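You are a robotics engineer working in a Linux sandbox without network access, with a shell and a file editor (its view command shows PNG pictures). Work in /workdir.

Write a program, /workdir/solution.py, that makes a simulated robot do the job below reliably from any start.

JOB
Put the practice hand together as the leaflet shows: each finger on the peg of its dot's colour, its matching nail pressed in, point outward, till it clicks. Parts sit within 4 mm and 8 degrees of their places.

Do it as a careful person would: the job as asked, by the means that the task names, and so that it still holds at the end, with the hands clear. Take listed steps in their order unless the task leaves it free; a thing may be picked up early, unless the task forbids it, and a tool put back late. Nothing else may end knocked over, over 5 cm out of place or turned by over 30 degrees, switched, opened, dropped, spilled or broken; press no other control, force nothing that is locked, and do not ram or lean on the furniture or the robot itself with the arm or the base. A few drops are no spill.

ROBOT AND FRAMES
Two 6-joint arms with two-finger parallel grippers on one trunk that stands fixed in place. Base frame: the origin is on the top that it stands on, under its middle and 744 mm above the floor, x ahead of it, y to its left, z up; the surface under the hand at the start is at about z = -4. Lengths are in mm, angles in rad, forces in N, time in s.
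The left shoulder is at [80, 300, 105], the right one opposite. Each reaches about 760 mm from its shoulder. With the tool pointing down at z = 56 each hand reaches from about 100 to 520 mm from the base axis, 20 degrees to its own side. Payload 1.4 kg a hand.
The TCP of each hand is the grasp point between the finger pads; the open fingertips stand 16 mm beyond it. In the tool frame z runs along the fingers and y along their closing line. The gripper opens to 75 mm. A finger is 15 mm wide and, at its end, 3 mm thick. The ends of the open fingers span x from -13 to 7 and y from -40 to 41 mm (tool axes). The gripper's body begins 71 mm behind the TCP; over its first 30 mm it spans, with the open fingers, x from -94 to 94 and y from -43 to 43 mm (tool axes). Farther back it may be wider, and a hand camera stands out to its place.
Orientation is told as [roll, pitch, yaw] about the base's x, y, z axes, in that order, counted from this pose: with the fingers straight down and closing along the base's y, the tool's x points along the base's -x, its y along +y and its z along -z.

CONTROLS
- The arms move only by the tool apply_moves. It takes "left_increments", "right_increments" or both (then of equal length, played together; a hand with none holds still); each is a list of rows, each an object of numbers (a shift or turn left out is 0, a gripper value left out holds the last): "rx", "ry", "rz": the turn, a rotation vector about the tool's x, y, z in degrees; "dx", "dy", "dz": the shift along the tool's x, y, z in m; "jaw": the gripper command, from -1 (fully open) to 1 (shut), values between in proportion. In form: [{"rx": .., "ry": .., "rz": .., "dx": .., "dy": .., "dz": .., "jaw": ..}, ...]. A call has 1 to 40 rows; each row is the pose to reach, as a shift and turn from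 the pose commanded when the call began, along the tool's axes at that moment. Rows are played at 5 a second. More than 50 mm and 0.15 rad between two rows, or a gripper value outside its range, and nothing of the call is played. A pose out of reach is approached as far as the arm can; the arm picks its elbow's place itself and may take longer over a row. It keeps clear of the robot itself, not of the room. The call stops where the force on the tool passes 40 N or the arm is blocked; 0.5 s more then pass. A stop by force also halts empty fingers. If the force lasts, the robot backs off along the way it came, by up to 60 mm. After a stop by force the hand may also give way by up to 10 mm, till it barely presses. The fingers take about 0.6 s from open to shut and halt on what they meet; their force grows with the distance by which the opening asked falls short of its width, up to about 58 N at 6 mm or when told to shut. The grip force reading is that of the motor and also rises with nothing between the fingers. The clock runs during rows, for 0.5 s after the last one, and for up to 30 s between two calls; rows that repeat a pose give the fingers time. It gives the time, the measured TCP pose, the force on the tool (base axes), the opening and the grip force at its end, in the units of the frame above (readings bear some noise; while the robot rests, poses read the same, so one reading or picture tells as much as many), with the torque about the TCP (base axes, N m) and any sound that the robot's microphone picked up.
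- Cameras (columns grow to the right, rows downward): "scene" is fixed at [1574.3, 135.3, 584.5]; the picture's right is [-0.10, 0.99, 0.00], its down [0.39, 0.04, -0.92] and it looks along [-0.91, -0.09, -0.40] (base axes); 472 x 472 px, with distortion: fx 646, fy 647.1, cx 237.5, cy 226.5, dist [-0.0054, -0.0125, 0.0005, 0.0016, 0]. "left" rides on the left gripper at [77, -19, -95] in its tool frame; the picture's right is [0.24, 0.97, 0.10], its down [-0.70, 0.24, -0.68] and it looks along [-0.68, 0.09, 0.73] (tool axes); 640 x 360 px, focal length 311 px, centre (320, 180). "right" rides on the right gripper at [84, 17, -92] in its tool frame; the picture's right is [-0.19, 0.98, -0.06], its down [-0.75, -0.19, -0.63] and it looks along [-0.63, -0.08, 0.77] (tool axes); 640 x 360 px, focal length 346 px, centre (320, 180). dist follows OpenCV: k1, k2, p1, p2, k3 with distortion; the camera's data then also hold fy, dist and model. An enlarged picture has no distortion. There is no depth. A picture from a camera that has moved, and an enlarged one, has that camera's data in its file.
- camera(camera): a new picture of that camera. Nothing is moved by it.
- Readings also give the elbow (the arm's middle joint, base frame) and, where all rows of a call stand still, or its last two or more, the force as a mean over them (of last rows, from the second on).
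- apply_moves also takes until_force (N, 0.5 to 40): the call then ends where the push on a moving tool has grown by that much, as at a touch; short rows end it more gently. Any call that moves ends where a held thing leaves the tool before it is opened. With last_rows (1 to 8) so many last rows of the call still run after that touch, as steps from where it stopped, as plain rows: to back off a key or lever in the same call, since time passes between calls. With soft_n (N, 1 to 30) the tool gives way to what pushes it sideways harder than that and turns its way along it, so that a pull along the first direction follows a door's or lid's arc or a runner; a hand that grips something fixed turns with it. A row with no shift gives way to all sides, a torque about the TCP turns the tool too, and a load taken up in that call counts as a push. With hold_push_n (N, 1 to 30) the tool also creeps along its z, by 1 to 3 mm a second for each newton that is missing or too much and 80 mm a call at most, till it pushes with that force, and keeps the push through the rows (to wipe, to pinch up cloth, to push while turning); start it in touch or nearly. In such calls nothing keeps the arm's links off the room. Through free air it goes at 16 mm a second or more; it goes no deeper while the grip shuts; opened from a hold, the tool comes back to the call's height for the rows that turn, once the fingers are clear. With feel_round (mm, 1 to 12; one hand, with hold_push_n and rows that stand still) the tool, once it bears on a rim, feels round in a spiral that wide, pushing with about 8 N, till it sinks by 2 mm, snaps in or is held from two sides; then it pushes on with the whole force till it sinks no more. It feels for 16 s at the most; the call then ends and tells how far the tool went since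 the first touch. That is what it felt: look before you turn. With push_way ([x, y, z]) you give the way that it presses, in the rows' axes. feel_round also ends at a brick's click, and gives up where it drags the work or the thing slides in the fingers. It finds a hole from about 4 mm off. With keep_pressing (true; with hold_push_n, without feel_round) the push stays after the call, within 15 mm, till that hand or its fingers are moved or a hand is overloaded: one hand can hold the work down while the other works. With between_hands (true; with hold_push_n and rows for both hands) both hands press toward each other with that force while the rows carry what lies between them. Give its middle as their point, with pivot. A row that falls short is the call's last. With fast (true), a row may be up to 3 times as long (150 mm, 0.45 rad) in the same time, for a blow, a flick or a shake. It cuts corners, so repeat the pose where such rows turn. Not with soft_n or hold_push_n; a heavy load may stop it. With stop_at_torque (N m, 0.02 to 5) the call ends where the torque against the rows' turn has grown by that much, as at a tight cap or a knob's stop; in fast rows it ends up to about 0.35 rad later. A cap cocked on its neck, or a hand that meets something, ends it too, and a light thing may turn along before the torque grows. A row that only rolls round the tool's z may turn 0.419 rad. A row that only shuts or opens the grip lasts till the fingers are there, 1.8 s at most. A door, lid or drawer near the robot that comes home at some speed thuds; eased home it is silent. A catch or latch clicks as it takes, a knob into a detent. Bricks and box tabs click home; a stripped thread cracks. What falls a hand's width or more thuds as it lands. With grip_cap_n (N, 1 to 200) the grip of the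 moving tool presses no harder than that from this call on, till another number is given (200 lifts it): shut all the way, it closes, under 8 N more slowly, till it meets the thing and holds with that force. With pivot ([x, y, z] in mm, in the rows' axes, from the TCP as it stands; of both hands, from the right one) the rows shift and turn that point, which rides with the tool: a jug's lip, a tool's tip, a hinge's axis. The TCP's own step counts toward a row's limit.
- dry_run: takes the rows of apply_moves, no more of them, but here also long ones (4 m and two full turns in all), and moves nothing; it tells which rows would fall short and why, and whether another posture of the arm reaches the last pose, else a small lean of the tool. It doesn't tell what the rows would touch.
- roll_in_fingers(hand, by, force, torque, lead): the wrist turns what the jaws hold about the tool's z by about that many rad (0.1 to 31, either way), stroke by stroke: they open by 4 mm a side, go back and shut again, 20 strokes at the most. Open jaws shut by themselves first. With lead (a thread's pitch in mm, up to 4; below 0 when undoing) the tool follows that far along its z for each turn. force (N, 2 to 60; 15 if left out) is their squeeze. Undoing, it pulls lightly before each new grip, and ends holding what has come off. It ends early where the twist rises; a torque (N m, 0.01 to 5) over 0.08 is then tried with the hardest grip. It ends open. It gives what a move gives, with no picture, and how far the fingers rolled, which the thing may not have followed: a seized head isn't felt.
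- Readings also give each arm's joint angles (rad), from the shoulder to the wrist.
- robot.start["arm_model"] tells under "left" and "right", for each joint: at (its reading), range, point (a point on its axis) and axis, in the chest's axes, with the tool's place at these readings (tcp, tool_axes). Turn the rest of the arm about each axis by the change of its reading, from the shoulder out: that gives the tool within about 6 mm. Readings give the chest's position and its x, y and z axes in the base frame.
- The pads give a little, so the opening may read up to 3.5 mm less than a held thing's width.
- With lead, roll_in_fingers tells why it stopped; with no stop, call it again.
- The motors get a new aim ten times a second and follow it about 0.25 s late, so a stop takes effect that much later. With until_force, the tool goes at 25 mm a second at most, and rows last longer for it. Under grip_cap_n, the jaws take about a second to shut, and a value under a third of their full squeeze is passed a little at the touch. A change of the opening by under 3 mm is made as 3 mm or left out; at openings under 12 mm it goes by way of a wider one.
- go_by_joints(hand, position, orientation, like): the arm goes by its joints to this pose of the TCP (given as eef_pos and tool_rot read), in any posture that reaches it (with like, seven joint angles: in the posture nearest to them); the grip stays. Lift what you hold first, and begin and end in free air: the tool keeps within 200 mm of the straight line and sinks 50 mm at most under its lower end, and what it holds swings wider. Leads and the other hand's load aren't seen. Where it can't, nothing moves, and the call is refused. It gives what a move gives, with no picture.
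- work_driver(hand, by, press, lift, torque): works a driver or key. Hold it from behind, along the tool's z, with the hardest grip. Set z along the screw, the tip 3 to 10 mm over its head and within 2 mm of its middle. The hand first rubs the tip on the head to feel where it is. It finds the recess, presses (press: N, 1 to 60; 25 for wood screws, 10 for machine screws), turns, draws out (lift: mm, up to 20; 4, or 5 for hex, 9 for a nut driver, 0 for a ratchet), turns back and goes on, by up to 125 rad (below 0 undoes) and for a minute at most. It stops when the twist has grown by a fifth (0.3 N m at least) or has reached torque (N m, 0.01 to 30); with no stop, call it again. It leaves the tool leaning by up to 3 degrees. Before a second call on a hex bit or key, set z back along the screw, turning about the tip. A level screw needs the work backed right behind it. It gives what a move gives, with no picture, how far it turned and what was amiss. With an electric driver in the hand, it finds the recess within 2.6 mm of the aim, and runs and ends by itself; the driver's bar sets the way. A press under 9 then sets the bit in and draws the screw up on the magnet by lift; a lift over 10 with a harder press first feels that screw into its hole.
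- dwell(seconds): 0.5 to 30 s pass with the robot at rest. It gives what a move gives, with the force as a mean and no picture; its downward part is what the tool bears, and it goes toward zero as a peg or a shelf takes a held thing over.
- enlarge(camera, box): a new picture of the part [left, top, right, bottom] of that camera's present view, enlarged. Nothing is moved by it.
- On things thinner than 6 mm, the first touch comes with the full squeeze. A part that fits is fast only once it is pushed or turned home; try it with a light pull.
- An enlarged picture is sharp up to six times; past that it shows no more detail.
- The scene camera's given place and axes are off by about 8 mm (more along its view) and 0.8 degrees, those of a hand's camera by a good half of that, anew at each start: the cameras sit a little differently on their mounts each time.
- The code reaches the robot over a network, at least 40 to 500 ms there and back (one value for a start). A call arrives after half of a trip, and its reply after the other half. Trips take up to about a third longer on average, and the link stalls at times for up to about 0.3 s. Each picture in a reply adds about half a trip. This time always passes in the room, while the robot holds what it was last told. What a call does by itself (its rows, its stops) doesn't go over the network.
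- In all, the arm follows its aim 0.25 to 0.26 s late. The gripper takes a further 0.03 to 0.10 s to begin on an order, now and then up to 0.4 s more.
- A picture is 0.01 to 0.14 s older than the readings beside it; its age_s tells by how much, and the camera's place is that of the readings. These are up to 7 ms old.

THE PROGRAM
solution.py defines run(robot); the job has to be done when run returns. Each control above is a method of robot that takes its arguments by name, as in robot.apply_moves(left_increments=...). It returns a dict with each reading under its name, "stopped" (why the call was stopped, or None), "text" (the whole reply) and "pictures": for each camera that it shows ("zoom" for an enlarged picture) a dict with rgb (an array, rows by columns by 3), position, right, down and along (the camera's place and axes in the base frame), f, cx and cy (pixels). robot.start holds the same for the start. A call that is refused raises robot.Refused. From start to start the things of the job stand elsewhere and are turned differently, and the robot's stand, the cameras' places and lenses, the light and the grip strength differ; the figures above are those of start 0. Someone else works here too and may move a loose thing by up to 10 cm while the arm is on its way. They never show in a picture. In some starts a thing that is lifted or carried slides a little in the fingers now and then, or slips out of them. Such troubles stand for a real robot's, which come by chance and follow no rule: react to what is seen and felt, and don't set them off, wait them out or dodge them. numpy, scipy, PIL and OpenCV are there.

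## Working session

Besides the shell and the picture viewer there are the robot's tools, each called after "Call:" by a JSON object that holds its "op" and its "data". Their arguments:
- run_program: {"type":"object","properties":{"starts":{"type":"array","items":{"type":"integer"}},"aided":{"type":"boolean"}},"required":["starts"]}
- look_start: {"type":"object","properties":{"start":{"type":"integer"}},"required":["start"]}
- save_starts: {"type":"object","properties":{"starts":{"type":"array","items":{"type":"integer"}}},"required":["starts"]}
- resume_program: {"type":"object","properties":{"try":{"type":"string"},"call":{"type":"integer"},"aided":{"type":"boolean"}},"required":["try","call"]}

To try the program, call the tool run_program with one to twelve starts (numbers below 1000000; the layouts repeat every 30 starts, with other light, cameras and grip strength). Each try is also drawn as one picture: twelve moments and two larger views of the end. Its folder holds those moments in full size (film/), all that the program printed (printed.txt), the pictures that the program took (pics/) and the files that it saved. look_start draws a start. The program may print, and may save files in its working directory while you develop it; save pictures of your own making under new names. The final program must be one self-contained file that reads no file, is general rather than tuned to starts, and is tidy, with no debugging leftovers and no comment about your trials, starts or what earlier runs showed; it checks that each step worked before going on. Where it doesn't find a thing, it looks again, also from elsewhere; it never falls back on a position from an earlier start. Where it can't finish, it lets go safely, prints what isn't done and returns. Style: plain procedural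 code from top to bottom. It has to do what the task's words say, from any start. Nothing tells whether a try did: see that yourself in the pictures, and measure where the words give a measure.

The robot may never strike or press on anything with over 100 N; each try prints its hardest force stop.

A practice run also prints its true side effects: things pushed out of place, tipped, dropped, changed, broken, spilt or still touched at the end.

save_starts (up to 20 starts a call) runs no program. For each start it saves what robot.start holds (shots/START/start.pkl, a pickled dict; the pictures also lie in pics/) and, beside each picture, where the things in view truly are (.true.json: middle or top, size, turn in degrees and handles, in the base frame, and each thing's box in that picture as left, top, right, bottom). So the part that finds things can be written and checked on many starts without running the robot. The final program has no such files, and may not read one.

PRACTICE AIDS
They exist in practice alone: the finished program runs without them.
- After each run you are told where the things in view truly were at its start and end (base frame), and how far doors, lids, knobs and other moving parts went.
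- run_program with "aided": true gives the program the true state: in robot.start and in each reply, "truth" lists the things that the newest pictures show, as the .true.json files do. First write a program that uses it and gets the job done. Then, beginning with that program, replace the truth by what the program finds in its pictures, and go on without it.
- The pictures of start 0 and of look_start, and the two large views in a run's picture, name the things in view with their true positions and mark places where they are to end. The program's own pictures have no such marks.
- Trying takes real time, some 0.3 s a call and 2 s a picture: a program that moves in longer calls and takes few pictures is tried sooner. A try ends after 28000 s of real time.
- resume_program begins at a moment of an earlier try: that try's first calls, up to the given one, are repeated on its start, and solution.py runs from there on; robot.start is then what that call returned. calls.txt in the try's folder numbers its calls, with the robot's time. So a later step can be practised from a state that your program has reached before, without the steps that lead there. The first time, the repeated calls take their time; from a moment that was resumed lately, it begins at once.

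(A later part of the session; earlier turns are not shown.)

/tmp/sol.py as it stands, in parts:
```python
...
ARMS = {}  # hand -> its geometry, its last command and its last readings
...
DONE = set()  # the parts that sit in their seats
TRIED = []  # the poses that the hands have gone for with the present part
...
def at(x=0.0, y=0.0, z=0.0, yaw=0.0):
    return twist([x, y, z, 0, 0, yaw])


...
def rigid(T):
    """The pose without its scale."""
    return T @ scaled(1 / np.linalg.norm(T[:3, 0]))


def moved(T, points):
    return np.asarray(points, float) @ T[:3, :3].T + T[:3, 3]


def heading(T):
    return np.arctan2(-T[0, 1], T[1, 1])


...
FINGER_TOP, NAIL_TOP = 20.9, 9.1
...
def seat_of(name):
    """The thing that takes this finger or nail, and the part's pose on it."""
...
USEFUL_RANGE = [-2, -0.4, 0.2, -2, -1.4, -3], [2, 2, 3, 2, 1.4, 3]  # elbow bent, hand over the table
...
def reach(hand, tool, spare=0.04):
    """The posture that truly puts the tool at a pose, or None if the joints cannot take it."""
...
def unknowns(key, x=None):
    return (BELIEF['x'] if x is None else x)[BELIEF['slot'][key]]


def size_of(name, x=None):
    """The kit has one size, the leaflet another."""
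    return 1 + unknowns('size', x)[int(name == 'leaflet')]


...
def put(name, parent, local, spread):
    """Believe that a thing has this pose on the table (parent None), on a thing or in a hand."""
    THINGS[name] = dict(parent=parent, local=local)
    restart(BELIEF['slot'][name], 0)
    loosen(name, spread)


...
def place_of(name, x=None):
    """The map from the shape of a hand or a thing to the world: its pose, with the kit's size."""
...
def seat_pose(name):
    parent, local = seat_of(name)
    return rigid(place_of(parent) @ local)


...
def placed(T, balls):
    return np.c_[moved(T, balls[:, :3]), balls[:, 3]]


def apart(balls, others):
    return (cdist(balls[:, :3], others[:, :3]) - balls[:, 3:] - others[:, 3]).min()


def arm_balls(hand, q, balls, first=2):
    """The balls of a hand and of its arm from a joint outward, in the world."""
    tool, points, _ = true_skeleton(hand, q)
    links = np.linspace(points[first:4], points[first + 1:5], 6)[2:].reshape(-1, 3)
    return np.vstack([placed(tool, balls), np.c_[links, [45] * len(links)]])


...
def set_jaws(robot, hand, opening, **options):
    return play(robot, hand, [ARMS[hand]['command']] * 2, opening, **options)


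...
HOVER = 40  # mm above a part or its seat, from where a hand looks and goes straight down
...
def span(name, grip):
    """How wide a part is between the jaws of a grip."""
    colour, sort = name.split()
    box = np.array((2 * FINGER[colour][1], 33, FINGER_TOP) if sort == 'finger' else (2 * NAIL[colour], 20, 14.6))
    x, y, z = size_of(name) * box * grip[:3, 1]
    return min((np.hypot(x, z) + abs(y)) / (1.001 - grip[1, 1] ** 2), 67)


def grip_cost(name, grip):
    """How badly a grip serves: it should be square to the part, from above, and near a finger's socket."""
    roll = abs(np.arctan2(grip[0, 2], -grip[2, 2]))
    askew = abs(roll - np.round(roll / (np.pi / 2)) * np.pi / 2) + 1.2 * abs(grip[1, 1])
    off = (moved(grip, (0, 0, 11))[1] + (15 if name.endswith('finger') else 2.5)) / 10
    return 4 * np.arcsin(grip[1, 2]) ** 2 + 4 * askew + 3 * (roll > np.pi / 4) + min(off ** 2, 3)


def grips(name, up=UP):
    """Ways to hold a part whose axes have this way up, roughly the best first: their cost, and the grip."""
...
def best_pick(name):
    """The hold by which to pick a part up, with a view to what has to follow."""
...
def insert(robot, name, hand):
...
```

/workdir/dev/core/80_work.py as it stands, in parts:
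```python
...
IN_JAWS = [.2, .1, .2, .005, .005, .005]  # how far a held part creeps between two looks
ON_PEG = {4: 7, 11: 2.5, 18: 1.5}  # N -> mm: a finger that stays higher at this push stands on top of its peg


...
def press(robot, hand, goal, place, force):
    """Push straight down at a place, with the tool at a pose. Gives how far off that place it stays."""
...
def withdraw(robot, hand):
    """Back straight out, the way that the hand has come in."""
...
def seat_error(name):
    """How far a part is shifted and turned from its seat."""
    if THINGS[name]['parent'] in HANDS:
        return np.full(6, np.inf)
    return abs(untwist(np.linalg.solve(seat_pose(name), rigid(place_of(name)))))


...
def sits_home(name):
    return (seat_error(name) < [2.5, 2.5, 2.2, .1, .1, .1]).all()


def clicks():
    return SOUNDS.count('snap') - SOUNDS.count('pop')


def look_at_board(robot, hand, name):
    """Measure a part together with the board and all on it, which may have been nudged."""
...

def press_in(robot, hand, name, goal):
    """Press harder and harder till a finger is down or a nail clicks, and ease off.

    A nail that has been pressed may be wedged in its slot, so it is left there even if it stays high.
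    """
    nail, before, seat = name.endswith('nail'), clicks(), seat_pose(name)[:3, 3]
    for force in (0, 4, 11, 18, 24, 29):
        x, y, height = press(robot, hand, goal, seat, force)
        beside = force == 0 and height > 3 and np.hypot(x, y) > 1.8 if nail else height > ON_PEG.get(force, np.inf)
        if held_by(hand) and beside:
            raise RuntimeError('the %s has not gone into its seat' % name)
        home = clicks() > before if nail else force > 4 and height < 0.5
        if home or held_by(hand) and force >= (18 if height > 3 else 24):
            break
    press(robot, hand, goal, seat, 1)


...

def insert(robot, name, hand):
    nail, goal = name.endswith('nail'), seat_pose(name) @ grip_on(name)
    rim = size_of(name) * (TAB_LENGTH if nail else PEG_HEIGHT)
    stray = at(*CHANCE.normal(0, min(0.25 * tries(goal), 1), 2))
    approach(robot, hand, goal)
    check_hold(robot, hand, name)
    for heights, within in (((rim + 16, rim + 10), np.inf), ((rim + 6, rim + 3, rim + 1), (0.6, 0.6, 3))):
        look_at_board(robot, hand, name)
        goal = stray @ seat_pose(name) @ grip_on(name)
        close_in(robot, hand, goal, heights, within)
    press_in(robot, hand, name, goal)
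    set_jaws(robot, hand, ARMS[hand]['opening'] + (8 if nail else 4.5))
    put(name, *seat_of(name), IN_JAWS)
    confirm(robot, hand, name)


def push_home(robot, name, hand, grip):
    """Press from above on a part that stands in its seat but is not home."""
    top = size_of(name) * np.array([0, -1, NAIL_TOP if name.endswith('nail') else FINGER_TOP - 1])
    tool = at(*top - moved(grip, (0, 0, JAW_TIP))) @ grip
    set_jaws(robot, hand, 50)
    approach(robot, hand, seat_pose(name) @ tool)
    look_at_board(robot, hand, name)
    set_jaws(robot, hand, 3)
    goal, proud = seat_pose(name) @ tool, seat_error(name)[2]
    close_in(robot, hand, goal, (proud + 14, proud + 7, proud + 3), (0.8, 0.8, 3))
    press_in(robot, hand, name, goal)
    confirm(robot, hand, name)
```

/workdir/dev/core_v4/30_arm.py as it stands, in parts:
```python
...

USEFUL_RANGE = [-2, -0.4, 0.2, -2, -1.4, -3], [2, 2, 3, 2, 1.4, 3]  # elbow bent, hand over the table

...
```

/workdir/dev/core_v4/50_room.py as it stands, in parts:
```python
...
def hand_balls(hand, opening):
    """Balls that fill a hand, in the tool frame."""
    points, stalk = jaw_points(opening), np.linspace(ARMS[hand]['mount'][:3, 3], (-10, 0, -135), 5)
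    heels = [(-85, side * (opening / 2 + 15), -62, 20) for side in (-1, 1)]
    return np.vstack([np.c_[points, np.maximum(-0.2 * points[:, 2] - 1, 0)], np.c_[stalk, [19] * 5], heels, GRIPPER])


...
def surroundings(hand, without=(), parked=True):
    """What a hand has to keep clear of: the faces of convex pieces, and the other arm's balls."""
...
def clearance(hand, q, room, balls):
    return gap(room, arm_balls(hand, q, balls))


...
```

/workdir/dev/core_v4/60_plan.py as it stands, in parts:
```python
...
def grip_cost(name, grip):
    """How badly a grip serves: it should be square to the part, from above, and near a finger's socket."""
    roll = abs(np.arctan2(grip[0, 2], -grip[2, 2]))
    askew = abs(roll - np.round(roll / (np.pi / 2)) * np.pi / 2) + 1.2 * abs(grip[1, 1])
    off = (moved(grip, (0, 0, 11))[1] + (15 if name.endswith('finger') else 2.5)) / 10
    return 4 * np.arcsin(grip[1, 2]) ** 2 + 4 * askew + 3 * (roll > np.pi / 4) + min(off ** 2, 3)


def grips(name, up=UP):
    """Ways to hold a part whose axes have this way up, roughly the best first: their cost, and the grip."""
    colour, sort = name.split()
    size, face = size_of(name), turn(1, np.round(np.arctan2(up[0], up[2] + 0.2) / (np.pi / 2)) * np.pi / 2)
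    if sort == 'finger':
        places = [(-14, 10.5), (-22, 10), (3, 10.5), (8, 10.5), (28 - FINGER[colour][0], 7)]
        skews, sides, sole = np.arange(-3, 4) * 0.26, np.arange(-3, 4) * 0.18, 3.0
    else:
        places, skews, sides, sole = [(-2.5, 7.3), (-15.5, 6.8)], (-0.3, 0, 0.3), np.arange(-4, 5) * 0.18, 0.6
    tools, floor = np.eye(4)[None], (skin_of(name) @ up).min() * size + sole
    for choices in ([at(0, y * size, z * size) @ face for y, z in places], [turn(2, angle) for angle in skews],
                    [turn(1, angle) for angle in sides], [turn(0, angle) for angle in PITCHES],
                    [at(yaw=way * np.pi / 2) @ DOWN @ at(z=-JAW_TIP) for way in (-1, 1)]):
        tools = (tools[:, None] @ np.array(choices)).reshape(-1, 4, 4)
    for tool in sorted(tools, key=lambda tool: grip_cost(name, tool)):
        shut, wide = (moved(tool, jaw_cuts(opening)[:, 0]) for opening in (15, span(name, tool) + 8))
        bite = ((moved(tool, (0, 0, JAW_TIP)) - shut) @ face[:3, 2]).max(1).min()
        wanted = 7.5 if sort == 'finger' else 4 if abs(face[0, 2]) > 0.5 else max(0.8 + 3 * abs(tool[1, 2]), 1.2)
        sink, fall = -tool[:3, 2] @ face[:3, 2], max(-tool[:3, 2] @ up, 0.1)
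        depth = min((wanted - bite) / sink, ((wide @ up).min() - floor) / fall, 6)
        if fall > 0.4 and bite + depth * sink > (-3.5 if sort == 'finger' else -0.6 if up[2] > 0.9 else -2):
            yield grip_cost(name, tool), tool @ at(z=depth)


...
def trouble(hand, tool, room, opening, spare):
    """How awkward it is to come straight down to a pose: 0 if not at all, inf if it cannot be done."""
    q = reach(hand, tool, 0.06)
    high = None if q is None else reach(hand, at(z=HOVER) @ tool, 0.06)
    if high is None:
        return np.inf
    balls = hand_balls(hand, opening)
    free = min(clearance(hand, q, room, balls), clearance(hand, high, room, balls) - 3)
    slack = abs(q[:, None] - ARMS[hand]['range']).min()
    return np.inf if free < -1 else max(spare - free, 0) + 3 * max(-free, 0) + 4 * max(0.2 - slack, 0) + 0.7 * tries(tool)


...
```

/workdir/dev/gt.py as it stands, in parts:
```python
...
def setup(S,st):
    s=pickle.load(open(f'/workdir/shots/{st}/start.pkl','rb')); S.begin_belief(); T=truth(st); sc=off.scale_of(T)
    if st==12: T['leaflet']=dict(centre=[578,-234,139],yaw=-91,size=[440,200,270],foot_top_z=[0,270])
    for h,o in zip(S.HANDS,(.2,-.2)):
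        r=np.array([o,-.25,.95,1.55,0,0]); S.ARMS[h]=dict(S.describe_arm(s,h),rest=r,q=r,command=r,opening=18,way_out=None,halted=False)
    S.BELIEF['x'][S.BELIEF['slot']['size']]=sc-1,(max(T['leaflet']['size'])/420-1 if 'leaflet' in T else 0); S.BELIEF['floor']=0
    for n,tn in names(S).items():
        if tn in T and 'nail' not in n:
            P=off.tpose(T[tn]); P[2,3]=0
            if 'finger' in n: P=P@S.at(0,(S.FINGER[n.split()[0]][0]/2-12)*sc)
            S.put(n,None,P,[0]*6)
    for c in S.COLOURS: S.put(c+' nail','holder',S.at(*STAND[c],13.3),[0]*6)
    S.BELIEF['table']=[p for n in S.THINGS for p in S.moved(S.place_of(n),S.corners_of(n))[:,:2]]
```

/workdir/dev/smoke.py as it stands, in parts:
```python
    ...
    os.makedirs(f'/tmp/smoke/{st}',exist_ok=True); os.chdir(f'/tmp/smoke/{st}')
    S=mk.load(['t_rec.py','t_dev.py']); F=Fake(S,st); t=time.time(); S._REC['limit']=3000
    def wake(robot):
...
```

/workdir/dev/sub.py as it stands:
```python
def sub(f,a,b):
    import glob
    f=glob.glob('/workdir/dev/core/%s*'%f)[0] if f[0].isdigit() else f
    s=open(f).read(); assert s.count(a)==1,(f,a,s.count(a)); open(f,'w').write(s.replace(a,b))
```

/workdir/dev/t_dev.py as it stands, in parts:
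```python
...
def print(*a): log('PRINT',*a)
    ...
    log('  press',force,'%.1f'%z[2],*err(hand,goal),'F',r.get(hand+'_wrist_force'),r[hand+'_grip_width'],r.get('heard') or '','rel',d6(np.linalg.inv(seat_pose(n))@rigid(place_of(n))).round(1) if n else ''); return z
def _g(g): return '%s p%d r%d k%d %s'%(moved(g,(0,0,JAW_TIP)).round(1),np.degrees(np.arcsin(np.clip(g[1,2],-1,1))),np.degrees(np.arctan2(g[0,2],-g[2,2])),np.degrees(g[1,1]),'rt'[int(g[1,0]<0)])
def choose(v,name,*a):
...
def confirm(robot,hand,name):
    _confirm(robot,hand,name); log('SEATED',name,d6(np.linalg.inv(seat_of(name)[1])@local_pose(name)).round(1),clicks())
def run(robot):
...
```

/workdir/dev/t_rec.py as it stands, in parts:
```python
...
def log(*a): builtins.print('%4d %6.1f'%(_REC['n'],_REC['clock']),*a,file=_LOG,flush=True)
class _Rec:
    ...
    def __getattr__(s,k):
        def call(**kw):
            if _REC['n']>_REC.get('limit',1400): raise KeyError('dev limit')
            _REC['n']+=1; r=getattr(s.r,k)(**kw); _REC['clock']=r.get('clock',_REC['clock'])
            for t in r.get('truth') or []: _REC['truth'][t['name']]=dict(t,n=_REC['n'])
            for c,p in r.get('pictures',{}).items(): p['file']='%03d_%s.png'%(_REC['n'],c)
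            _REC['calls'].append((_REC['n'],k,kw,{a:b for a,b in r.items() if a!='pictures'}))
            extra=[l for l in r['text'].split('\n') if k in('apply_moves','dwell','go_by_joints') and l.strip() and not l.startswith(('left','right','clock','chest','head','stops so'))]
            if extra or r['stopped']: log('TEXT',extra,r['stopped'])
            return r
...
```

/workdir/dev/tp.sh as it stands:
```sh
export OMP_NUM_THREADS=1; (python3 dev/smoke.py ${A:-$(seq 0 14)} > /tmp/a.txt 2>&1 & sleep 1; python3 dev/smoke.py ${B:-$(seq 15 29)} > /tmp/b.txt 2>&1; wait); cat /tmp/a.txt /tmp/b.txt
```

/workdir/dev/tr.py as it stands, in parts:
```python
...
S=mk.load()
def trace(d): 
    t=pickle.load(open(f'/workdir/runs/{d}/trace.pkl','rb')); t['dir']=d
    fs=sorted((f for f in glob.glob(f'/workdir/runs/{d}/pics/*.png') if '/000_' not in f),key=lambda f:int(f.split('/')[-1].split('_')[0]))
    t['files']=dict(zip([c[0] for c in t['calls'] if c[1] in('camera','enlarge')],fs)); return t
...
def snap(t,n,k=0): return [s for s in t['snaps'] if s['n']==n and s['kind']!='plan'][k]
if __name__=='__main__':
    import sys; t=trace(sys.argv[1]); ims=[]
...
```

```bash
cd /workdir/dev; python3 - <<'E'
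from sub import sub
s=open('core/80_work.py').read()
a=s.index('def press_in'); b=s.index('def insert')
s=s[:a]+'''def set_in(robot, hand, name, goal):
    """Press a held finger down on its peg, or a held nail's tab into its slot, and ease off.

    The nail gets its click later, from above, because shut jaws could lever it out again.
    """
    nail, seat = name.endswith('nail'), seat_pose(name)[:3, 3]
    for force, on_peg in ((0, np.inf), (4, 7), (11, 2.5), (18, 1.5)):
        x, y, height = press(robot, hand, goal, seat, force)
        beside = force == 0 and height > 3 and np.hypot(x, y) > 1.8
        if beside if nail else height > on_peg:
            raise RuntimeError('the %s has not gone into its seat' % name)
        if force > 0 and height < 1.1 + force / 6 if nail else force > 4 and height < 0.5:
            break
    press(robot, hand, goal, seat, 1)


def confirm(robot, hand, name):
    """Leave a part in its seat and see whether it is home. A nail must have clicked."""
    withdraw(robot, hand)
    set_jaws(robot, hand, 50)
    put(name, *seat_of(name), [.7, .7, 1, .02, .03, .03])
    look_at_board(robot, hand, name)
    if clicks() > sum(part.endswith('nail') for part in DONE) if name.endswith('nail') else sits_home(name):
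        DONE.add(name)
        TRIED.clear()


'''+s[b:]
open('core/80_work.py','w').write(s)
sub('80',"ON_PEG = {4: 7, 11: 2.5, 18: 1.5}  # N -> mm: a finger that stays higher at this push stands on top of its peg\n","")
sub('80',"""    press_in(robot, hand, name, goal)
    set_jaws(""","""    set_in(robot, hand, name, goal)
    set_jaws(""")
sub('80','''    """Press from above on a part that stands in its seat but is not home."""
    top = size_of(name) * np.array([0, -1, NAIL_TOP if name.endswith('nail') else FINGER_TOP - 1])''',
'''    """Press from above on a part that stands in its seat, harder and harder till it is down or clicks."""
    nail, before = name.endswith('nail'), clicks()
    top = size_of(name) * np.array([0, -1, NAIL_TOP if nail else FINGER_TOP - 1])''')
sub('80',"""    press_in(robot, hand, name, goal)
    confirm(robot, hand, name)""","""    for force in (0, 4, 11, 18, 24, 29):
        height = press(robot, hand, goal, seat, force)[2]
        if clicks() > before if nail else force > 4 and height < 0.5:
            break
    press(robot, hand, goal, seat, 1)
    confirm(robot, hand, name)
    if name not in DONE:
        raise RuntimeError('the %s is not home yet' % name)""")
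sub('80',"goal, proud = seat_pose(name) @ tool, seat_error(name)[2]","goal, seat, proud = seat_pose(name) @ tool, seat_pose(name)[:3, 3], seat_error(name)[2]")
sub('t_dev.py',"log('SEATED',name,","log('SEATED' if name in DONE else 'stands',name,")
E
cat sum.sh; python3 /tmp/y.py 0 2>/dev/null | head -3; cat /tmp/y.py
```

```text
for d in "$@"; do echo "== $d $(grep STEP runs/$d/log.txt | awk '{k=substr($5,1,1) substr($6,1,1); s=($4=="pick")?toupper(substr($7,1,1)):($4=="hand_over")?"h":($4=="look_for")?"?":($4=="push_home")?"v":($4=="set_down")?"_":($4=="insert")?"i":"I"; if(k!=p && $4!="look_for"){printf " %s:",k;p=k}; printf "%s",s}')"; grep -E "PRINT|TEXT|CRASH|NOT" runs/$d/log.txt | grep -v -E "heard: snap'|is together" | sed -E "s/ +/ /g; s, cam .*,," | cut -c1-${W:-130} | head -${N:-12}; done
import glob,re,sys,numpy as np
for f in sorted(sum((glob.glob(f'/workdir/runs/{b}_*/log.txt') for b in sys.argv[1:]),[])):
    L=open(f).read().split('\n'); out=None; g=''
    for l in L:
        w=l.split()
        if 'STEP' in l:
            if out: print(out)
            if 'insert' in l: g=' '.join(w[-4:])
            out='%s %s %s%s %s |'%(f.split('/')[3][1:],w[0],w[4][:2],w[5][0],g) if 'push_home' in l else None
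        elif out and ' press ' in l:
            v=np.array(re.findall(r'\[([-\d. ]+)\]',l)[0].split(),float); out+=' %s:%s(%.1f)%s'%(w[3],w[4],np.hypot(*v[:2]),'*'*('snap' in l))
        elif out and 'PRINT' in l: out+=' '+l[18:50]
```

```bash
cd /workdir/dev; grep -n "block((50, 50, 0), (42" core_v*/50_room.py; grep -h "STEP pick red finger\|PRINT" ../runs/*_start83/log.txt ../runs/*_start23/log.txt ../runs/*_start53/log.txt | head -20; ls -d ../runs/*_start{23,53,83,113}; cat > tz.py <<'E'
# tz.py RUN n name : best pick at the last snapshot before n
import sys,time,numpy as np
from tr import *
def load(d,n):
    t=trace(d); sn=[s for s in t['snaps'] if s['n']<=n][-1]
    for D,v in zip((S.ARMS,S.THINGS,S.BELIEF,S.MISSING,S.DONE),pickle.loads(sn['state'])): D.clear(); D.update(v)
def _g(g): return '%s p%d r%d k%d %s'%(S.moved(g,(0,0,S.JAW_TIP)).round(1),np.degrees(np.arcsin(np.clip(g[1,2],-1,1))),np.degrees(np.arctan2(g[0,2],-g[2,2])),np.degrees(g[1,1]),'rt'[int(g[1,0]<0)])
if __name__=='__main__':
  for a in sys.argv[1:]:
    d,n,name=a.split(':'); load(d,int(n)); T=S.rigid(S.place_of(name)); t0=time.time()
    try:
        h,g=S.best_pick(name); room=S.surroundings(h,[name]); q=S.reach(h,T@g)
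        print(a,T[:2,3].round(),round(np.degrees(S.heading(T))),h,_g(g),'cost %.1f'%S.grip_cost(name,g),'free %.1f'%S.clearance(h,q,room,S.hand_balls(h,S.span(name,g)+8)),q,'%.0fs'%(time.time()-t0))
    except RuntimeError as e: print(a,T[:2,3].round(),round(np.degrees(S.heading(T))),e,'%.0fs'%(time.time()-t0))
E
grep -n "PRINT" ../runs/023_start113/log.txt | head -3; grep -n "STEP pick teal" ../runs/023_start90/log.txt | head -3
```

```text
core_v2/50_room.py:73:    fixed = [block((50, 50, 0), (42, 42, 75)), block((22, 22, 0), (22, 22, 1000))]
core_v3/50_room.py:74:    fixed = [block((50, 50, 0), (42, 42, 75)), block((22, 22, 0), (22, 22, 1000))]
core_v4/50_room.py:74:    fixed = [block((50, 50, 0), (42, 42, 75)), block((29, 29, 0), (29, 29, 1000))]
 502  486.4 STEP pick red finger right [ -0.4 -13.7  11.5] p4 r18 k-39 r None
 517  510.7 PRINT the right arm stopped: out of reach
 519  513.3 STEP pick red finger right [ -0.6 -21.4  11.4] p4 r18 k-39 r None
 533  539.8 PRINT the right arm stopped: out of reach
 535  542.3 STEP pick red finger right [ -0.4 -13.7  11.4] p4 r18 k-39 r None
 549  558.8 PRINT the right arm stopped: out of reach
 551  561.4 STEP pick red finger right [ -0.6 -21.4  11.4] p4 r18 k-39 r None
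 564  578.0 PRINT the right arm stopped: out of reach
 566  580.5 STEP pick red finger right [ -0.4 -13.7  11.4] p4 r18 k-39 r None
 580  597.7 PRINT the right arm stopped: out of reach
 582  600.2 STEP pick red finger right [ -0.6 -21.4  11.5] p4 r18 k-39 r None
 594  617.0 PRINT the right arm stopped: out of reach
 596  619.6 STEP pick red finger right [ -0.4 -13.7  11.4] p4 r18 k-39 r None
 613  641.8 PRINT the jaws have missed the red finger
 628  659.9 STEP pick red finger right [ -0.6 -21.4  11.5] p4 r18 k-39 r None
 646  695.5 PRINT something is in the way of the right hand
 647  697.6 STEP pick red finger right [ -0.4 -13.7  11.5] p4 r18 k-39 r None
 666  731.2 PRINT the jaws have missed the red finger
 680  745.6 STEP pick red finger left [ -0.1 -35.9   3.8] p7 r-2 k-14 t None
 708  794.5 STEP pick red finger left [  0.  -13.6   4.2] p0 r0 k0 r None
../runs/022_start83
../runs/023_start113
149: 342  387.4 PRINT no hand can take the red finger
158: 354  400.8 PRINT no hand can take the red finger
164: 366  423.8 PRINT no hand can take the red finger
35:  91   85.0 STEP pick teal finger right [-0.  -7.3 14.1] p-54 r0 k-13 r None
47: 118  119.4 STEP pick teal finger right [-0.   8.8 14.1] p-54 r0 k-13 r None
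69: 156  164.6 STEP pick teal finger right [-0.2 12.9 14. ] p-52 r2 k-13 r Nonegrep: ../runs/*_start23/log.txt: No such file or directory
grep: ../runs/*_start53/log.txt: No such file or directory
ls: cannot access '../runs/*_start23': No such file or directory
ls: cannot access '../runs/*_start53': No such file or directory
```

```bash
cd /workdir/dev; cat > /tmp/g.py <<'E'
import sys; sys.path.insert(0,'/workdir/dev')
from tz import *
d,n,name=sys.argv[1].split(':'); load(d,int(n)); T=S.rigid(S.place_of(name)); R=[]
print(T[:3,3],np.degrees(S.heading(T)),[S.ARMS[h]['foot'] for h in S.HANDS],[S.unknowns(h)[S.BASE] for h in S.HANDS],S.ARMS['left']['range'].T,S.ARMS['left']['lengths'],S.ARMS['left']['wrist'],S.ARMS['left']['out'])
for h in S.HANDS:
    room=S.surroundings(h,[name]); R=[]
    for c,g in S.grips(name,T[2,:3]):
        q=S.reach(h,T@g,0.0)
        if q is None: continue
        hi=S.reach(h,S.at(z=S.HOVER)@T@g,0.0); b=S.hand_balls(h,S.span(name,g)+8)
        R.append((S.clearance(h,q,room,b),S.clearance(h,hi,room,b) if hi is not None else -99,abs(q[:,None]-S.ARMS[h]['range']).min(),abs(hi[:,None]-S.ARMS[h]['range']).min() if hi is not None else -1,c,_g(g),q))
    print(h,len(R))
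    for r in sorted(R,key=lambda r:-min(r[0],r[1]-3,2)+r[4]*.3+50*max(.06-min(r[2:4]),0))[:8]: print('  %.1f %.1f slack %.2f %.2f c%.1f'%r[:5],*r[5:])
E
python3 /tmp/g.py "023_start113:345:red finger"; python3 /tmp/g.py "023_start90:91:teal finger"
```

```text
[-0.8  91.31  0.02] -176.74508814221593 [array([ 60. , 300. , 104.9]), array([  60. , -300. ,  104.9])] [array([ 0.15,  3.13, 10.39, -0.  , -0.02,  0.  ]), array([ 2.17, -2.18,  7.75,  0.  , -0.03, -0.  ])] [[-2.   -0.4   0.2  -1.3  -1.4  -2.06]
 [ 2.    2.    2.81  1.78  1.4   2.06]] [264.06 252.21  73.91] [ -44.01    0.01 -166.39] 20.00099997500125
[ 728.11 -112.99   -0.  ] 114.4440907479629 [array([ 60. , 300. , 105.1]), array([  60. , -300. ,  105.1])] [array([-5.21, -0.01,  5.58, -0.  , -0.02,  0.  ]), array([ 5.81,  0.08,  2.64, -0.  , -0.02, -0.  ])] [[-2.   -0.4   0.2  -1.3  -1.4  -2.06]
 [ 2.    2.    2.81  1.78  1.4   2.06]] [264.06 252.18  74.06] [ -44.06    0.03 -166.29] 20.00099997500125
left 0Traceback (most recent call last):
  File "/tmp/g.py", line 11, in <module>
    R.append((S.clearance(h,q,room,b),S.clearance(h,hi,room,b) if hi is not None else -99,abs(q[:,None]-S.ARMS[h]['range']).min(),abs(hi[:,None]-S.ARMS[h]['range']).min() if hi is not None else -1,c,_g(g),q))
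                                                                                                                                                                                                       ^^
NameError: name '_g' is not defined. Did you mean: 'g'?
Traceback (most recent call last):
  File "/tmp/g.py", line 11, in <module>
    R.append((S.clearance(h,q,room,b),S.clearance(h,hi,room,b) if hi is not None else -99,abs(q[:,None]-S.ARMS[h]['range']).min(),abs(hi[:,None]-S.ARMS[h]['range']).min() if hi is not None else -1,c,_g(g),q))
                                                                                                                                                                                                       ^^
NameError: name '_g' is not defined. Did you mean: 'g'?
```

```bash
cd /workdir/dev; sed -i 's/^from tz import \*/from tz import *\nfrom tz import _g/' /tmp/g.py; python3 /tmp/g.py "023_start113:345:red finger" | tail -n +3; python3 /tmp/g.py "023_start90:91:teal finger" | tail -n +3; ls ../shots/23/pics
```

```text
left 1098
  3.0 15.4 slack 0.03 0.03 c4.1 [  0.6 -21.9   3.8] p-5 r5 k40 r [-1.97 -0.21  2.2   1.16 -0.15 -1.98]
  3.0 4.8 slack 0.06 0.01 c6.2 [ -0.3 -35.8   4.6] p13 r-8 k-28 t [-1.94 -0.33  2.28  0.98  0.21  0.87]
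  -1.8 3.3 slack 0.13 0.12 c3.1 [  0.  -35.9   3.8] p8 r0 k0 t [-1.87 -0.22  2.21  0.98  0.04  0.29]
  3.0 3.6 slack 0.07 0.01 c4.9 [ -0.1 -36.5   7.7] p10 r7 k-14 t [-1.7  -0.33  2.29  0.94 -0.12  0.41]
  0.5 0.5 slack 0.10 0.04 c0.9 [  0.  -19.8   4.6] p16 r0 k0 t [-1.89 -0.3   2.27  0.87  0.09  0.3 ]
  -3.5 4.7 slack 0.13 0.07 c3.8 [ -0.  -36.3   6.8] p8 r10 k0 t [-1.71 -0.27  2.25  0.95 -0.16  0.16]
  -1.8 -0.6 slack 0.10 0.11 c4.5 [  0.1 -35.9   3.8] p7 r2 k14 t [-1.9  -0.22  2.21  0.97  0.    0.06]
  -4.0 7.6 slack 0.05 0.05 c3.8 [  0.6 -14.2   4.2] p-5 r5 k40 r [-1.95 -0.18  2.17  1.16 -0.14 -1.99]
right 1323
  3.0 8.0 slack 0.15 0.01 c8.1 [-0.9  7.4 12.1] p10 r24 k-39 r [ 1.5   0.88  0.86  1.62  0.38 -0.55]
  -0.9 -0.8 slack 0.27 0.13 c4.6 [ -0.4 -13.7  11.5] p4 r18 k-39 r [ 1.53  0.83  0.89  1.5   0.3  -0.63]
  -0.9 -0.7 slack 0.24 0.09 c5.1 [ -0.6 -21.5  11.5] p4 r18 k-39 r [ 1.54  0.86  0.82  1.53  0.3  -0.63]
  -0.7 -0.7 slack 0.33 0.19 c7.6 [-0.4  2.8 11.5] p4 r18 k-39 r [ 1.53  0.75  1.02  1.45  0.3  -0.63]
  -5.5 0.2 slack 0.48 0.48 c9.3 [ -3.9 -31.6  12.3] p-35 r35 k28 r [1.52 0.28 1.86 0.27 0.55 0.34]
  -4.8 -3.2 slack 0.46 0.47 c8.9 [ -3.4 -32.3  12. ] p-32 r32 k28 r [1.54 0.31 1.79 0.38 0.52 0.36]
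  -8.8 -5.6 slack 0.48 0.48 c6.6 [ -2.9 -19.4  13.7] p-21 r36 k39 r [1.52 0.39 1.6  0.73 0.62 0.7 ]
  -5.6 -5.6 slack 0.34 0.20 c7.6 [-0.4  7.6 11.5] p4 r18 k-39 r [ 1.53  0.73  1.05  1.43  0.3  -0.62]
left 0
right 137
  3.0 34.4 slack 0.27 0.10 c5.2 [-0.  -7.3 14.1] p-54 r0 k-13 r [ 0.21  1.16  0.47  0.5   0.19 -0.36]
  3.0 43.0 slack 0.31 0.13 c7.2 [ 0.9 10.4 12.4] p-47 r-20 k0 r [ 0.34  1.12  0.51  0.58 -0.17  0.28]
  3.0 39.0 slack 0.29 0.10 c7.5 [-0.2 12.4 13.9] p-50 r3 k-13 r [ 0.2   1.13  0.49  0.6   0.22 -0.34]
  3.0 40.6 slack 0.36 0.22 c7.7 [-0.2  8.2 14. ] p-52 r2 k-13 r [ 0.2   1.1   0.56  0.51  0.21 -0.35]
  3.0 38.5 slack 0.42 0.29 c7.7 [-0.2 12.9 14. ] p-52 r2 k-13 r [ 0.2   1.07  0.62  0.48  0.21 -0.35]
  3.0 36.3 slack 0.31 0.14 c7.8 [ 0.1  8.6 10.8] p-50 r-7 k-14 r [ 0.25  1.12  0.51  0.57  0.06 -0.24]
  3.0 36.3 slack 0.48 0.37 c7.9 [-0.   8.8 14.1] p-54 r0 k-13 r [ 0.2   1.05  0.68  0.4   0.19 -0.36]
  3.0 37.6 slack 0.53 0.43 c7.9 [-0.  13.5 14.1] p-54 r0 k-13 r [ 0.2   1.03  0.73  0.38  0.19 -0.36]
000_left.json
000_left.png
000_left.true.json
000_right.json
000_right.png
000_right.true.json
000_scene.json
000_scene.png
000_scene.true.json
```

```bash
cd /workdir/dev; python3 - <<'E'
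from sub import sub
sub('60',"""    roll = abs(np.arctan2(grip[0, 2], -grip[2, 2]))
    askew = abs(roll - np.round(roll / (np.pi / 2)) * np.pi / 2) + 1.2 * abs(grip[1, 1])
    off = (moved(grip, (0, 0, 11))[1] + (15 if name.endswith('finger') else 2.5)) / 10
    return 4 * np.arcsin(grip[1, 2]) ** 2 + 4 * askew + 3 * (roll > np.pi / 4) + min(off ** 2, 3)
""","""    finger, tilt = name.endswith('finger'), np.arcsin(abs(grip[::2, 1]).min())
    askew = tilt + 5 * finger * max(tilt - 0.2, 0) + 1.2 * abs(grip[1, 1])
    off = (moved(grip, (0, 0, 11))[1] + (15 if finger else 2.5)) / 10
    return 4 * np.arcsin(grip[1, 2]) ** 2 + 4 * askew + 3 * (abs(grip[0, 2]) > -grip[2, 2]) + min(off ** 2, 3)
""")
sub('60',"np.arange(-3, 4) * 0.18, 3.0","np.arange(-3, 4) * 0.18, 1.5")
sub('60',"reach(hand, at(z=HOVER) @ tool, 0.06)","reach(hand, at(z=HOVER) @ tool, 0.04)")
sub('30',"[-2, -0.4, 0.2,","[-2, -0.55, 0.2,")
sub('tz.py',"'cost %.1f'%S.grip_cost(name,g),","'tilt %d cost %.1f'%(np.degrees(np.arcsin(g[2,1])),S.grip_cost(name,g)),")
E
grep -n "STEP pick" ../runs/02*_start{60,63,87,57,33}/log.txt 2>/dev/null| grep -E "p-?[3-5][0-9]|r-?[1-5][0-9]" | cut -c9-130| head -20;  python3 tz.py "023_start113:345:red finger" "022_start83:502:red finger" "023_start90:91:teal finger" "023_start90:118:teal finger"
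```

```text
022_start60/log.txt:86: 192  264.0 STEP pick teal finger right [-0.  -7.3 14.2] p-54 r0 k-13 r None
022_start60/log.txt:97: 215  296.0 STEP pick teal finger right [ 0.1 -6.7 14.3] p-57 r-1 k-13 r None
022_start63/log.txt:90: 188  234.8 STEP pick blue finger right [  0.5 -14.2   7.3] p-16 r10 k0 r None
022_start63/log.txt:148: 323  418.7 STEP pick purple finger right [  2.5 -15.   13.5] p21 r-36 k-39 t None
022_start63/log.txt:159: 350  448.8 STEP pick purple finger right [  0.3 -14.   10.9] p32 r-20 k0 t None
022_start87/log.txt:102: 213  212.9 STEP pick teal finger left [ 0.  -7.8 14.3] p-54 r0 k13 r None
022_start87/log.txt:156: 324  343.4 STEP pick blue finger right [  0.  -10.6   6.6] p40 r0 k0 t None
022_start87/log.txt:207: 438  475.4 STEP pick yellow finger right [ -0.1 -13.7   9.9] p-16 r-20 k0 r None
022_start87/log.txt:217: 456  490.4 STEP pick yellow finger right [  0.  -23.9   6.6] p-40 r0 k0 r None
021_start57/log.txt:109: 211  252.1 STEP pick teal finger right [  0.  -10.4   6.9] p44 r0 k0 t None
021_start33/log.txt:125: 222  241.2 STEP pick blue finger right [  0.5 -14.2   7.2] p-16 r10 k0 r None
021_start33/log.txt:178: 329  377.2 STEP pick yellow finger right [  0.  -23.3   6. ] p-32 r0 k0 r None
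021_start33/log.txt:238: 396  458.2 STEP pick yellow finger left [  0.  -13.4  16. ] p0 r180 k0 r None
021_start33/log.txt:254: 433  505.1 STEP pick yellow finger left [  0.  -13.4  15.9] p0 r180 k0 r None
021_start33/log.txt:270: 471  548.8 STEP pick yellow finger left [  0.  -13.4  15.6] p0 r180 k0 r None
021_start33/log.txt:289: 509  593.0 STEP pick yellow finger left [  0.  -13.4  15.8] p0 r180 k0 r None
021_start33/log.txt:308: 546  629.1 STEP pick yellow finger left [ -0.  -13.4  16. ] p0 r-180 k0 r None
021_start33/log.txt:324: 583  666.9 STEP pick yellow finger left [  0.  -13.4  15.8] p0 r180 k0 r None
021_start33/log.txt:340: 620  703.8 STEP pick yellow finger left [  0.  -13.4  15.9] p0 r180 k0 r None
021_start33/log.txt:360: 657  741.4 STEP pick yellow finger left [  0.  -13.4  16. ] p0 r180 k0 r None
023_start113:345:red finger [-1. 91.] -177 no hand can take the red finger 12s
022_start83:502:red finger [ 0. 92.] -177 no hand can take the red finger 12s
023_start90:91:teal finger [ 728. -113.] 114 right [-0.1  6.8  9.3] p-50 r-7 k-14 r tilt 10 cost 8.0 free 1.5 [ 0.25  1.13  0.49  0.58  0.06 -0.24] 1s
023_start90:118:teal finger [740. -79.] 92 right [-0.  11.4 12.6] p-54 r0 k-13 r tilt 20 cost 12.5 free 1.4 [ 0.35  1.14  0.5   0.5  -0.25 -0.68] 1s
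```

```bash
cd /workdir/dev; cat > /tmp/g2.py <<'E'
import sys; sys.path.insert(0,'/workdir/dev')
from tz import *
from tz import _g
t=trace('022_start83'); name='red finger'
def lim(h,g,dz=0):
    T=S.rigid(S.place_of(name)); q=S.reach(h,S.at(z=dz)@T@g,-.2); b=S.hand_balls(h,S.span(name,g)+8); B=S.arm_balls(h,q,b)
    d=np.linalg.norm(np.maximum(abs(B[:,:2])-20,0),axis=1)-B[:,3]; k=d.argmin(); return '%.1f by %s at %s'%(d[k],b[k].round() if k<len(b) else 'link',B[k,:3].round())
for s in t['snaps']:
    if s['kind']=='plan' and s['n'] in(502,519,680):
        load('022_start83',s['n']); _,n,h,g=s['args']; print(h,_g(g),lim(h,g),'|',lim(h,g,40))
G=[g for c,g in S.grips(name) if abs(g[0,1])>.999 and g[1,0]<0 and -.01<g[1,2]<.5 and S.moved(g,(0,0,16))[1]<-17]
for g in G: print(_g(g),lim('left',g),'|',lim('left',g,40),S.reach('left',S.at(z=40)@S.rigid(S.place_of(name))@g,-.2))
E
python3 /tmp/g2.py; grep -A3 " 517 \| 533 " ../runs/022_start83/log.txt | grep TEXT | cut -c1-400 | head -2; python3 -c "
import pickle;s=pickle.load(open('/workdir/shots/0/start.pkl','rb'));print(s['arm_model']['left']['range'],s['arm_model']['left']['at'])"
```

```text
right [ -0.4 -13.7  11.5] p4 r18 k-39 r 8.7 by link at [ 74.  15. 271.] | 8.8 by link at [ 74.  13. 290.]
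right [ -0.6 -21.4  11.4] p4 r18 k-39 r 7.5 by link at [ 72.  22. 267.] | 7.6 by link at [ 73.  21. 285.]
left [ -0.1 -35.9   3.8] p7 r-2 k-14 t 24.1 by [-85. -35. -62.  20.] at [-35.  62.  93.] | 24.1 by [-85. -35. -62.  20.] at [-35.  62. 133.]
[  0.  -21.3   3.7] p0 r0 k0 t -3.9 by [-85.  30. -62.  20.] at [ 7. 36. 82.] | -3.9 by [-85.  30. -62.  20.] at [  7.  36. 122.] [-1.91 -0.11  1.96  1.25 -0.01  0.14]
[  0.  -20.5   3.7] p8 r0 k0 t 7.0 by [-85.  30. -62.  20.] at [ 8. 47. 93.] | 7.0 by [-85.  30. -62.  20.] at [  8.  47. 133.] [-1.93 -0.25  2.06  1.15  0.02  0.16]
[  0.  -19.6   3.9] p16 r0 k0 t 19.2 by [-85.  30. -62.  20.] at [ 10.  59. 103.] | 19.2 by [-85.  30. -62.  20.] at [ 10.  59. 143.] [-1.96 -0.4   2.17  1.06  0.06  0.19]
[  0.  -19.    4.5] p24 r0 k0 t 32.8 by [-85.  30. -62.  20.] at [ 11.  73. 111.] | 32.8 by [-85.  30. -62.  20.] at [ 11.  73. 151.] [-2.   -0.55  2.27  0.98  0.11  0.22]
[  0.  -36.3   1.5] p0 r0 k0 t 11.0 by [-85.  30. -62.  20.] at [ 9. 51. 80.] | 11.0 by [-85.  30. -62.  20.] at [  9.  51. 120.] [-1.92 -0.16  2.02  1.25 -0.01  0.15]
[  0.  -35.7   2.3] p8 r0 k0 t 22.1 by [-85.  30. -62.  20.] at [10. 62. 92.] | 22.1 by [-85.  30. -62.  20.] at [ 10.  62. 132.] [-1.95 -0.31  2.11  1.17  0.02  0.18]
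[  0.  -35.2   3.1] p16 r0 k0 t 34.7 by [-85.  30. -62.  20.] at [ 12.  75. 102.] | 34.7 by [-85.  30. -62.  20.] at [ 12.  75. 142.] [-1.98 -0.47  2.21  1.09  0.07  0.21]
[[-2.58309, 3.01942], [-1.53589, 2.05949], [0.0, 0.0], [0.03491, 3.05433], [-1.53589, 1.53589], [0.03491, 3.10669], [-2.05949, 2.05949]] [0.00716, 0.44087, 0.0, 1.30219, 1.41476, 1.56608, 0.00698]Traceback (most recent call last):
  File "/tmp/g2.py", line 12, in <module>
    for g in G: print(_g(g),lim('left',g),'|',lim('left',g,40),S.reach('left',S.at(z=40)@S.rigid(S.place_of(name))@g,-.2))
                                              ~~~^^^^^^^^^^^^^
  File "/tmp/g2.py", line 6, in lim
    T=S.rigid(S.place_of(name)); q=S.reach(h,S.at(z=dz)@T@g,-.2); b=S.hand_balls(h,S.span(name,g)+8); B=S.arm_balls(h,q,b)
                                                                                                        ~~~~~~~~~~~^^^^^^^
  File "/tmp/sol.py", line 940, in arm_balls
    tool, points, _ = true_skeleton(hand, q)
                      ~~~~~~~~~~~~~^^^^^^^^^
  File "/tmp/sol.py", line 294, in true_skeleton
    tool, points, axes = skeleton(arm, q)
                         ~~~~~~~~^^^^^^^^
  File "/tmp/sol.py", line 273, in skeleton
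    T = at(*arm['foot'], q[0])
                         ~^^^
TypeError: 'NoneType' object is not subscriptable
```

View /workdir/shots/23/pics/000_scene.png

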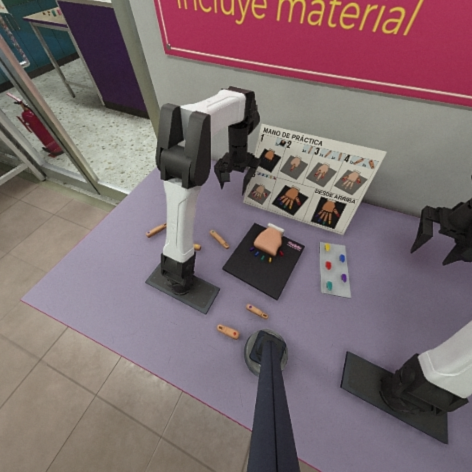

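```bash
cd /workdir/dev; cat > /tmp/g2.py <<'E'
import sys; sys.path.insert(0,'/workdir/dev')
from tz import *
from tz import _g
name='red finger'; load('023_start113',345)
def lim(h,g,dz=0):
    T=S.rigid(S.place_of(name)); q=S.reach(h,S.at(z=dz)@T@g,-.2)
    if q is None: return '-'
    b=S.hand_balls(h,S.span(name,g)+8); B=S.arm_balls(h,q,b); room=S.surroundings(h,[name])
    H=np.maximum.reduceat(room['faces'][:, :3] @ B[:, :3].T + room['faces'][:, 3:],room['starts'])-B[:,3]; o=''
    for i in np.argsort(H.min(1))[:2]: k=H[i].argmin(); o+=' %.1f #%d by %s at %s;'%(H[i,k],i,b[k].round() if k<len(b) else 'link',B[k,:3].round())
    return o+' other %.0f'%(S.apart(room['balls'],B)-25)
G=[g for c,g in S.grips(name) if abs(g[0,1])>.999 and g[1,0]<0 and .01<g[1,2]<.3 and S.moved(g,(0,0,16))[1]<-7]
for g in G: print(_g(g),lim('left',g),'\n    |',lim('left',g,40))
E
python3 /tmp/g2.py
```

```text
[  0.  -12.7   4.2] p8 r0 k0 t  -19.8 #1 by [-85. -30. -62.  20.] at [-27.  29.  94.]; -1.4 #0 by [-85. -30. -62.  20.] at [-27.  29.  94.]; other 266 
    |  -19.8 #1 by [-85. -30. -62.  20.] at [-27.  29. 134.]; 19.4 #0 by [-46. -17. -30.   5.] at [-16.  64.  96.]; other 254
[  0.  -11.9   4.4] p16 r0 k0 t  -7.5 #1 by [-85. -30. -62.  20.] at [-28.  42. 103.]; 8.0 #0 by [-70. -19. -56.  10.] at [-17.  55.  93.]; other 275 
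    |  -7.5 #1 by [-85. -30. -62.  20.] at [-28.  42. 143.]; 24.5 #3 by [ 77. -11. -91.  19.] at [-18. 206. 126.]; other 264
[  0.  -20.5   3.7] p8 r0 k0 t  -12.1 #1 by [-85. -30. -62.  20.] at [-28.  37.  93.]; -1.8 #0 by [-85. -30. -62.  20.] at [-28.  37.  93.]; other 273 
    |  -12.1 #1 by [-85. -30. -62.  20.] at [-28.  37. 133.]; 23.5 #0 by [-53. -17. -38.   7.] at [-17.  66. 105.]; other 262
[  0.  -19.7   3.9] p16 r0 k0 t  0.3 #1 by [-85. -30. -62.  20.] at [-28.  49. 103.]; 7.7 #0 by [-85. -30. -62.  20.] at [-28.  49. 103.]; other 282 
    |  0.3 #1 by [-85. -30. -62.  20.] at [-28.  49. 143.]; 16.8 #3 by [ 77. -11. -91.  19.] at [-18. 214. 126.]; other 272
[  0.  -35.7   2.3] p8 r0 k0 t  -3.3 #0 by [-85. -30. -62.  20.] at [-28.  52.  92.]; 3.1 #1 by [-85. -30. -62.  20.] at [-28.  52.  92.]; other 288 
    |  3.1 #1 by [-85. -30. -62.  20.] at [-28.  52. 132.]; 13.2 #3 by [ 77. -11. -91.  19.] at [-19. 218. 138.]; other 277
[  0.  -35.3   3.1] p16 r0 k0 t  6.8 #0 by [-85. -30. -62.  20.] at [-29.  65. 102.]; 10.2 #3 by [ 77. -11. -91.  19.] at [-19. 230.  85.]; other 297 
    |  10.2 #3 by [ 77. -11. -91.  19.] at [-19. 230. 125.]; 15.9 #1 by [-85. -30. -62.  20.] at [-29.  65. 142.]; other 287
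```

```bash
cd /workdir/dev; python3 - <<'E'
from sub import sub
sub('30',"[-2, -0.55, 0.2, -2, -1.4, -3], [2, 2,","[-2.3, -0.58, 0.2, -2, -1.4, -3], [2.3, 2,")
sub('50',"np.vstack([placed(tool, balls), np.c_[links","np.vstack([placed(tool, balls), (*points[2], 50), np.c_[links")
E
python3 tz.py "023_start113:345:red finger" "022_start83:502:red finger" "022_start60:192:teal finger" "022_start87:213:teal finger"  "022_start87:438:yellow finger" "022_start63:323:purple finger" "022_start63:350:purple finger" "022_start63:188:blue finger"
```

```text
023_start113:345:red finger [-1. 91.] -177 no hand can take the red finger 12s
022_start83:502:red finger [ 0. 92.] -177 no hand can take the red finger 12s
022_start60:192:teal finger [ 728. -115.] 114 right [-0.3  5.8  8.5] p-49 r-10 k0 r tilt -10 cost 6.7 free 0.8 [ 0.29  1.14  0.47  0.59 -0.01  0.17] 1s
022_start87:213:teal finger [660. -28.] 52 right [ -0.7 -20.5  10.6] p-37 r37 k28 r tilt 10 cost 4.8 free 1.5 [ 0.47  1.12  0.51  0.69 -0.37 -0.5 ] 1s
022_start87:438:yellow finger [ 593. -121.] 152 right [  0.  -16.8   6.3] p-40 r0 k0 r tilt 0 cost 2.0 free 2.7 [0.25 0.94 0.75 0.97 0.47 0.73] 0s
022_start63:323:purple finger [ 680. -240.] -176 right [  1.4 -14.3  12. ] p21 r-36 k-39 t tilt 10 cost 4.6 free 1.5 [ 0.2   1.05  0.52  0.97 -0.48 -0.82] 2s
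022_start63:350:purple finger [ 698. -240.] -138 right [ -1.7 -10.4   6.5] p37 r-25 k-28 t tilt 0 cost 4.1 free 2.6 [ 0.19  1.04  0.59  0.79 -0.38 -0.35] 1s
022_start63:188:blue finger [561. -95.] 58 right [  0.  -16.2   5.6] p-32 r0 k0 r tilt 0 cost 1.3 free 2.6 [ 0.46  0.98  0.59  1.24 -0.5  -0.91] 0s
```

```bash
cd /workdir/dev; python3 - <<'E'
from sub import sub
sub('tz.py',"D.clear(); D.update(v)\n","D.clear(); D.update(v)\n    for a in S.ARMS.values(): a['range'][:2,0]=S.USEFUL_RANGE[0][:2]; a['range'][0,1]=S.USEFUL_RANGE[1][0]\n")
sub('t_rec.py',"'limit',1400","'limit',1700")
E
python3 tz.py "023_start113:345:red finger" "022_start83:502:red finger"; cd ..; bash dev/tp.sh
```

```text
023_start113:345:red finger [-1. 91.] -177 left [  0.  -11.2   5. ] p24 r0 k0 t tilt 0 cost 0.7 free 2.7 [-1.93 -0.41  2.36  0.76  0.15  0.32] 0s
022_start83:502:red finger [ 0. 92.] -177 left [  0.  -11.2   5. ] p24 r0 k0 t tilt 0 cost 0.7 free 2.6 [-1.93 -0.42  2.36  0.76  0.15  0.32] 0s
Traceback (most recent call last):
  File "/workdir/dev/smoke.py", line 36, in <module>
    k=w[4][0]+w[5][0]; o[k]=o.get(k,'')+{'pick':w[6][0].upper(),'hand_over':'h','look_for':'?','push_home':'v'}.get(w[3],'')
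      ~^^^
IndexError: list index out of range
Traceback (most recent call last):
  File "/workdir/dev/smoke.py", line 36, in <module>
    k=w[4][0]+w[5][0]; o[k]=o.get(k,'')+{'pick':w[6][0].upper(),'hand_over':'h','look_for':'?','push_home':'v'}.get(w[3],'')
      ~^^^
IndexError: list index out of range
```

```bash
cd /workdir; tail -22 /tmp/smoke/0/log.txt | cut -c1-200
```

```text
 701    0.0 CRASH Traceback (most recent call last):
  File "/tmp/sol.py", line 1826, in run
    try: _run(_Rec(robot))
         ~~~~^^^^^^^^^^^^^
  File "/tmp/sol.py", line 1734, in run
    if not assemble(robot) or attempt(robot, inspect) and len(DONE) == len(PARTS):
                              ~~~~~~~^^^^^^^^^^^^^^^^
  File "/tmp/sol.py", line 1668, in attempt
    step(robot, *arguments)
    ~~~~^^^^^^^^^^^^^^^^^^^
  File "/tmp/sol.py", line 1812, in g
    log('STEP',k,*show(*a)); return f(robot,*a)
                                    ~^^^^^^^^^^
  File "/tmp/sol.py", line 1705, in inspect
    unseen -= set(look_around(robot, nearest_hand(middle), middle, distance, ['board'] + PARTS))
                  ~~~~~~~~~~~^^^^^^^^^^^^^^^^^^^^^^^^^^^^^^^^^^^^^^^^^^^^^^^^^^^^^^^^^^^^^^^^^^
  File "/tmp/sol.py", line 1351, in look_around
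    ARMS[hand]['sightings'] += 1
    ~~~~~~~~~~^^^^^^^^^^^^^
KeyError: 'sightings'

 701    0.0 END 17 s
```

```bash
cd /workdir; sed -i 's/way_out=None,halted=False)/way_out=None,halted=False,sightings=0)/' dev/gt.py; bash dev/tp.sh | awk '{$1=$1};1' | sed 's/ \[\]//' | paste - - | column -t -s$'\t'
```

```text
bash: column: command not found
```

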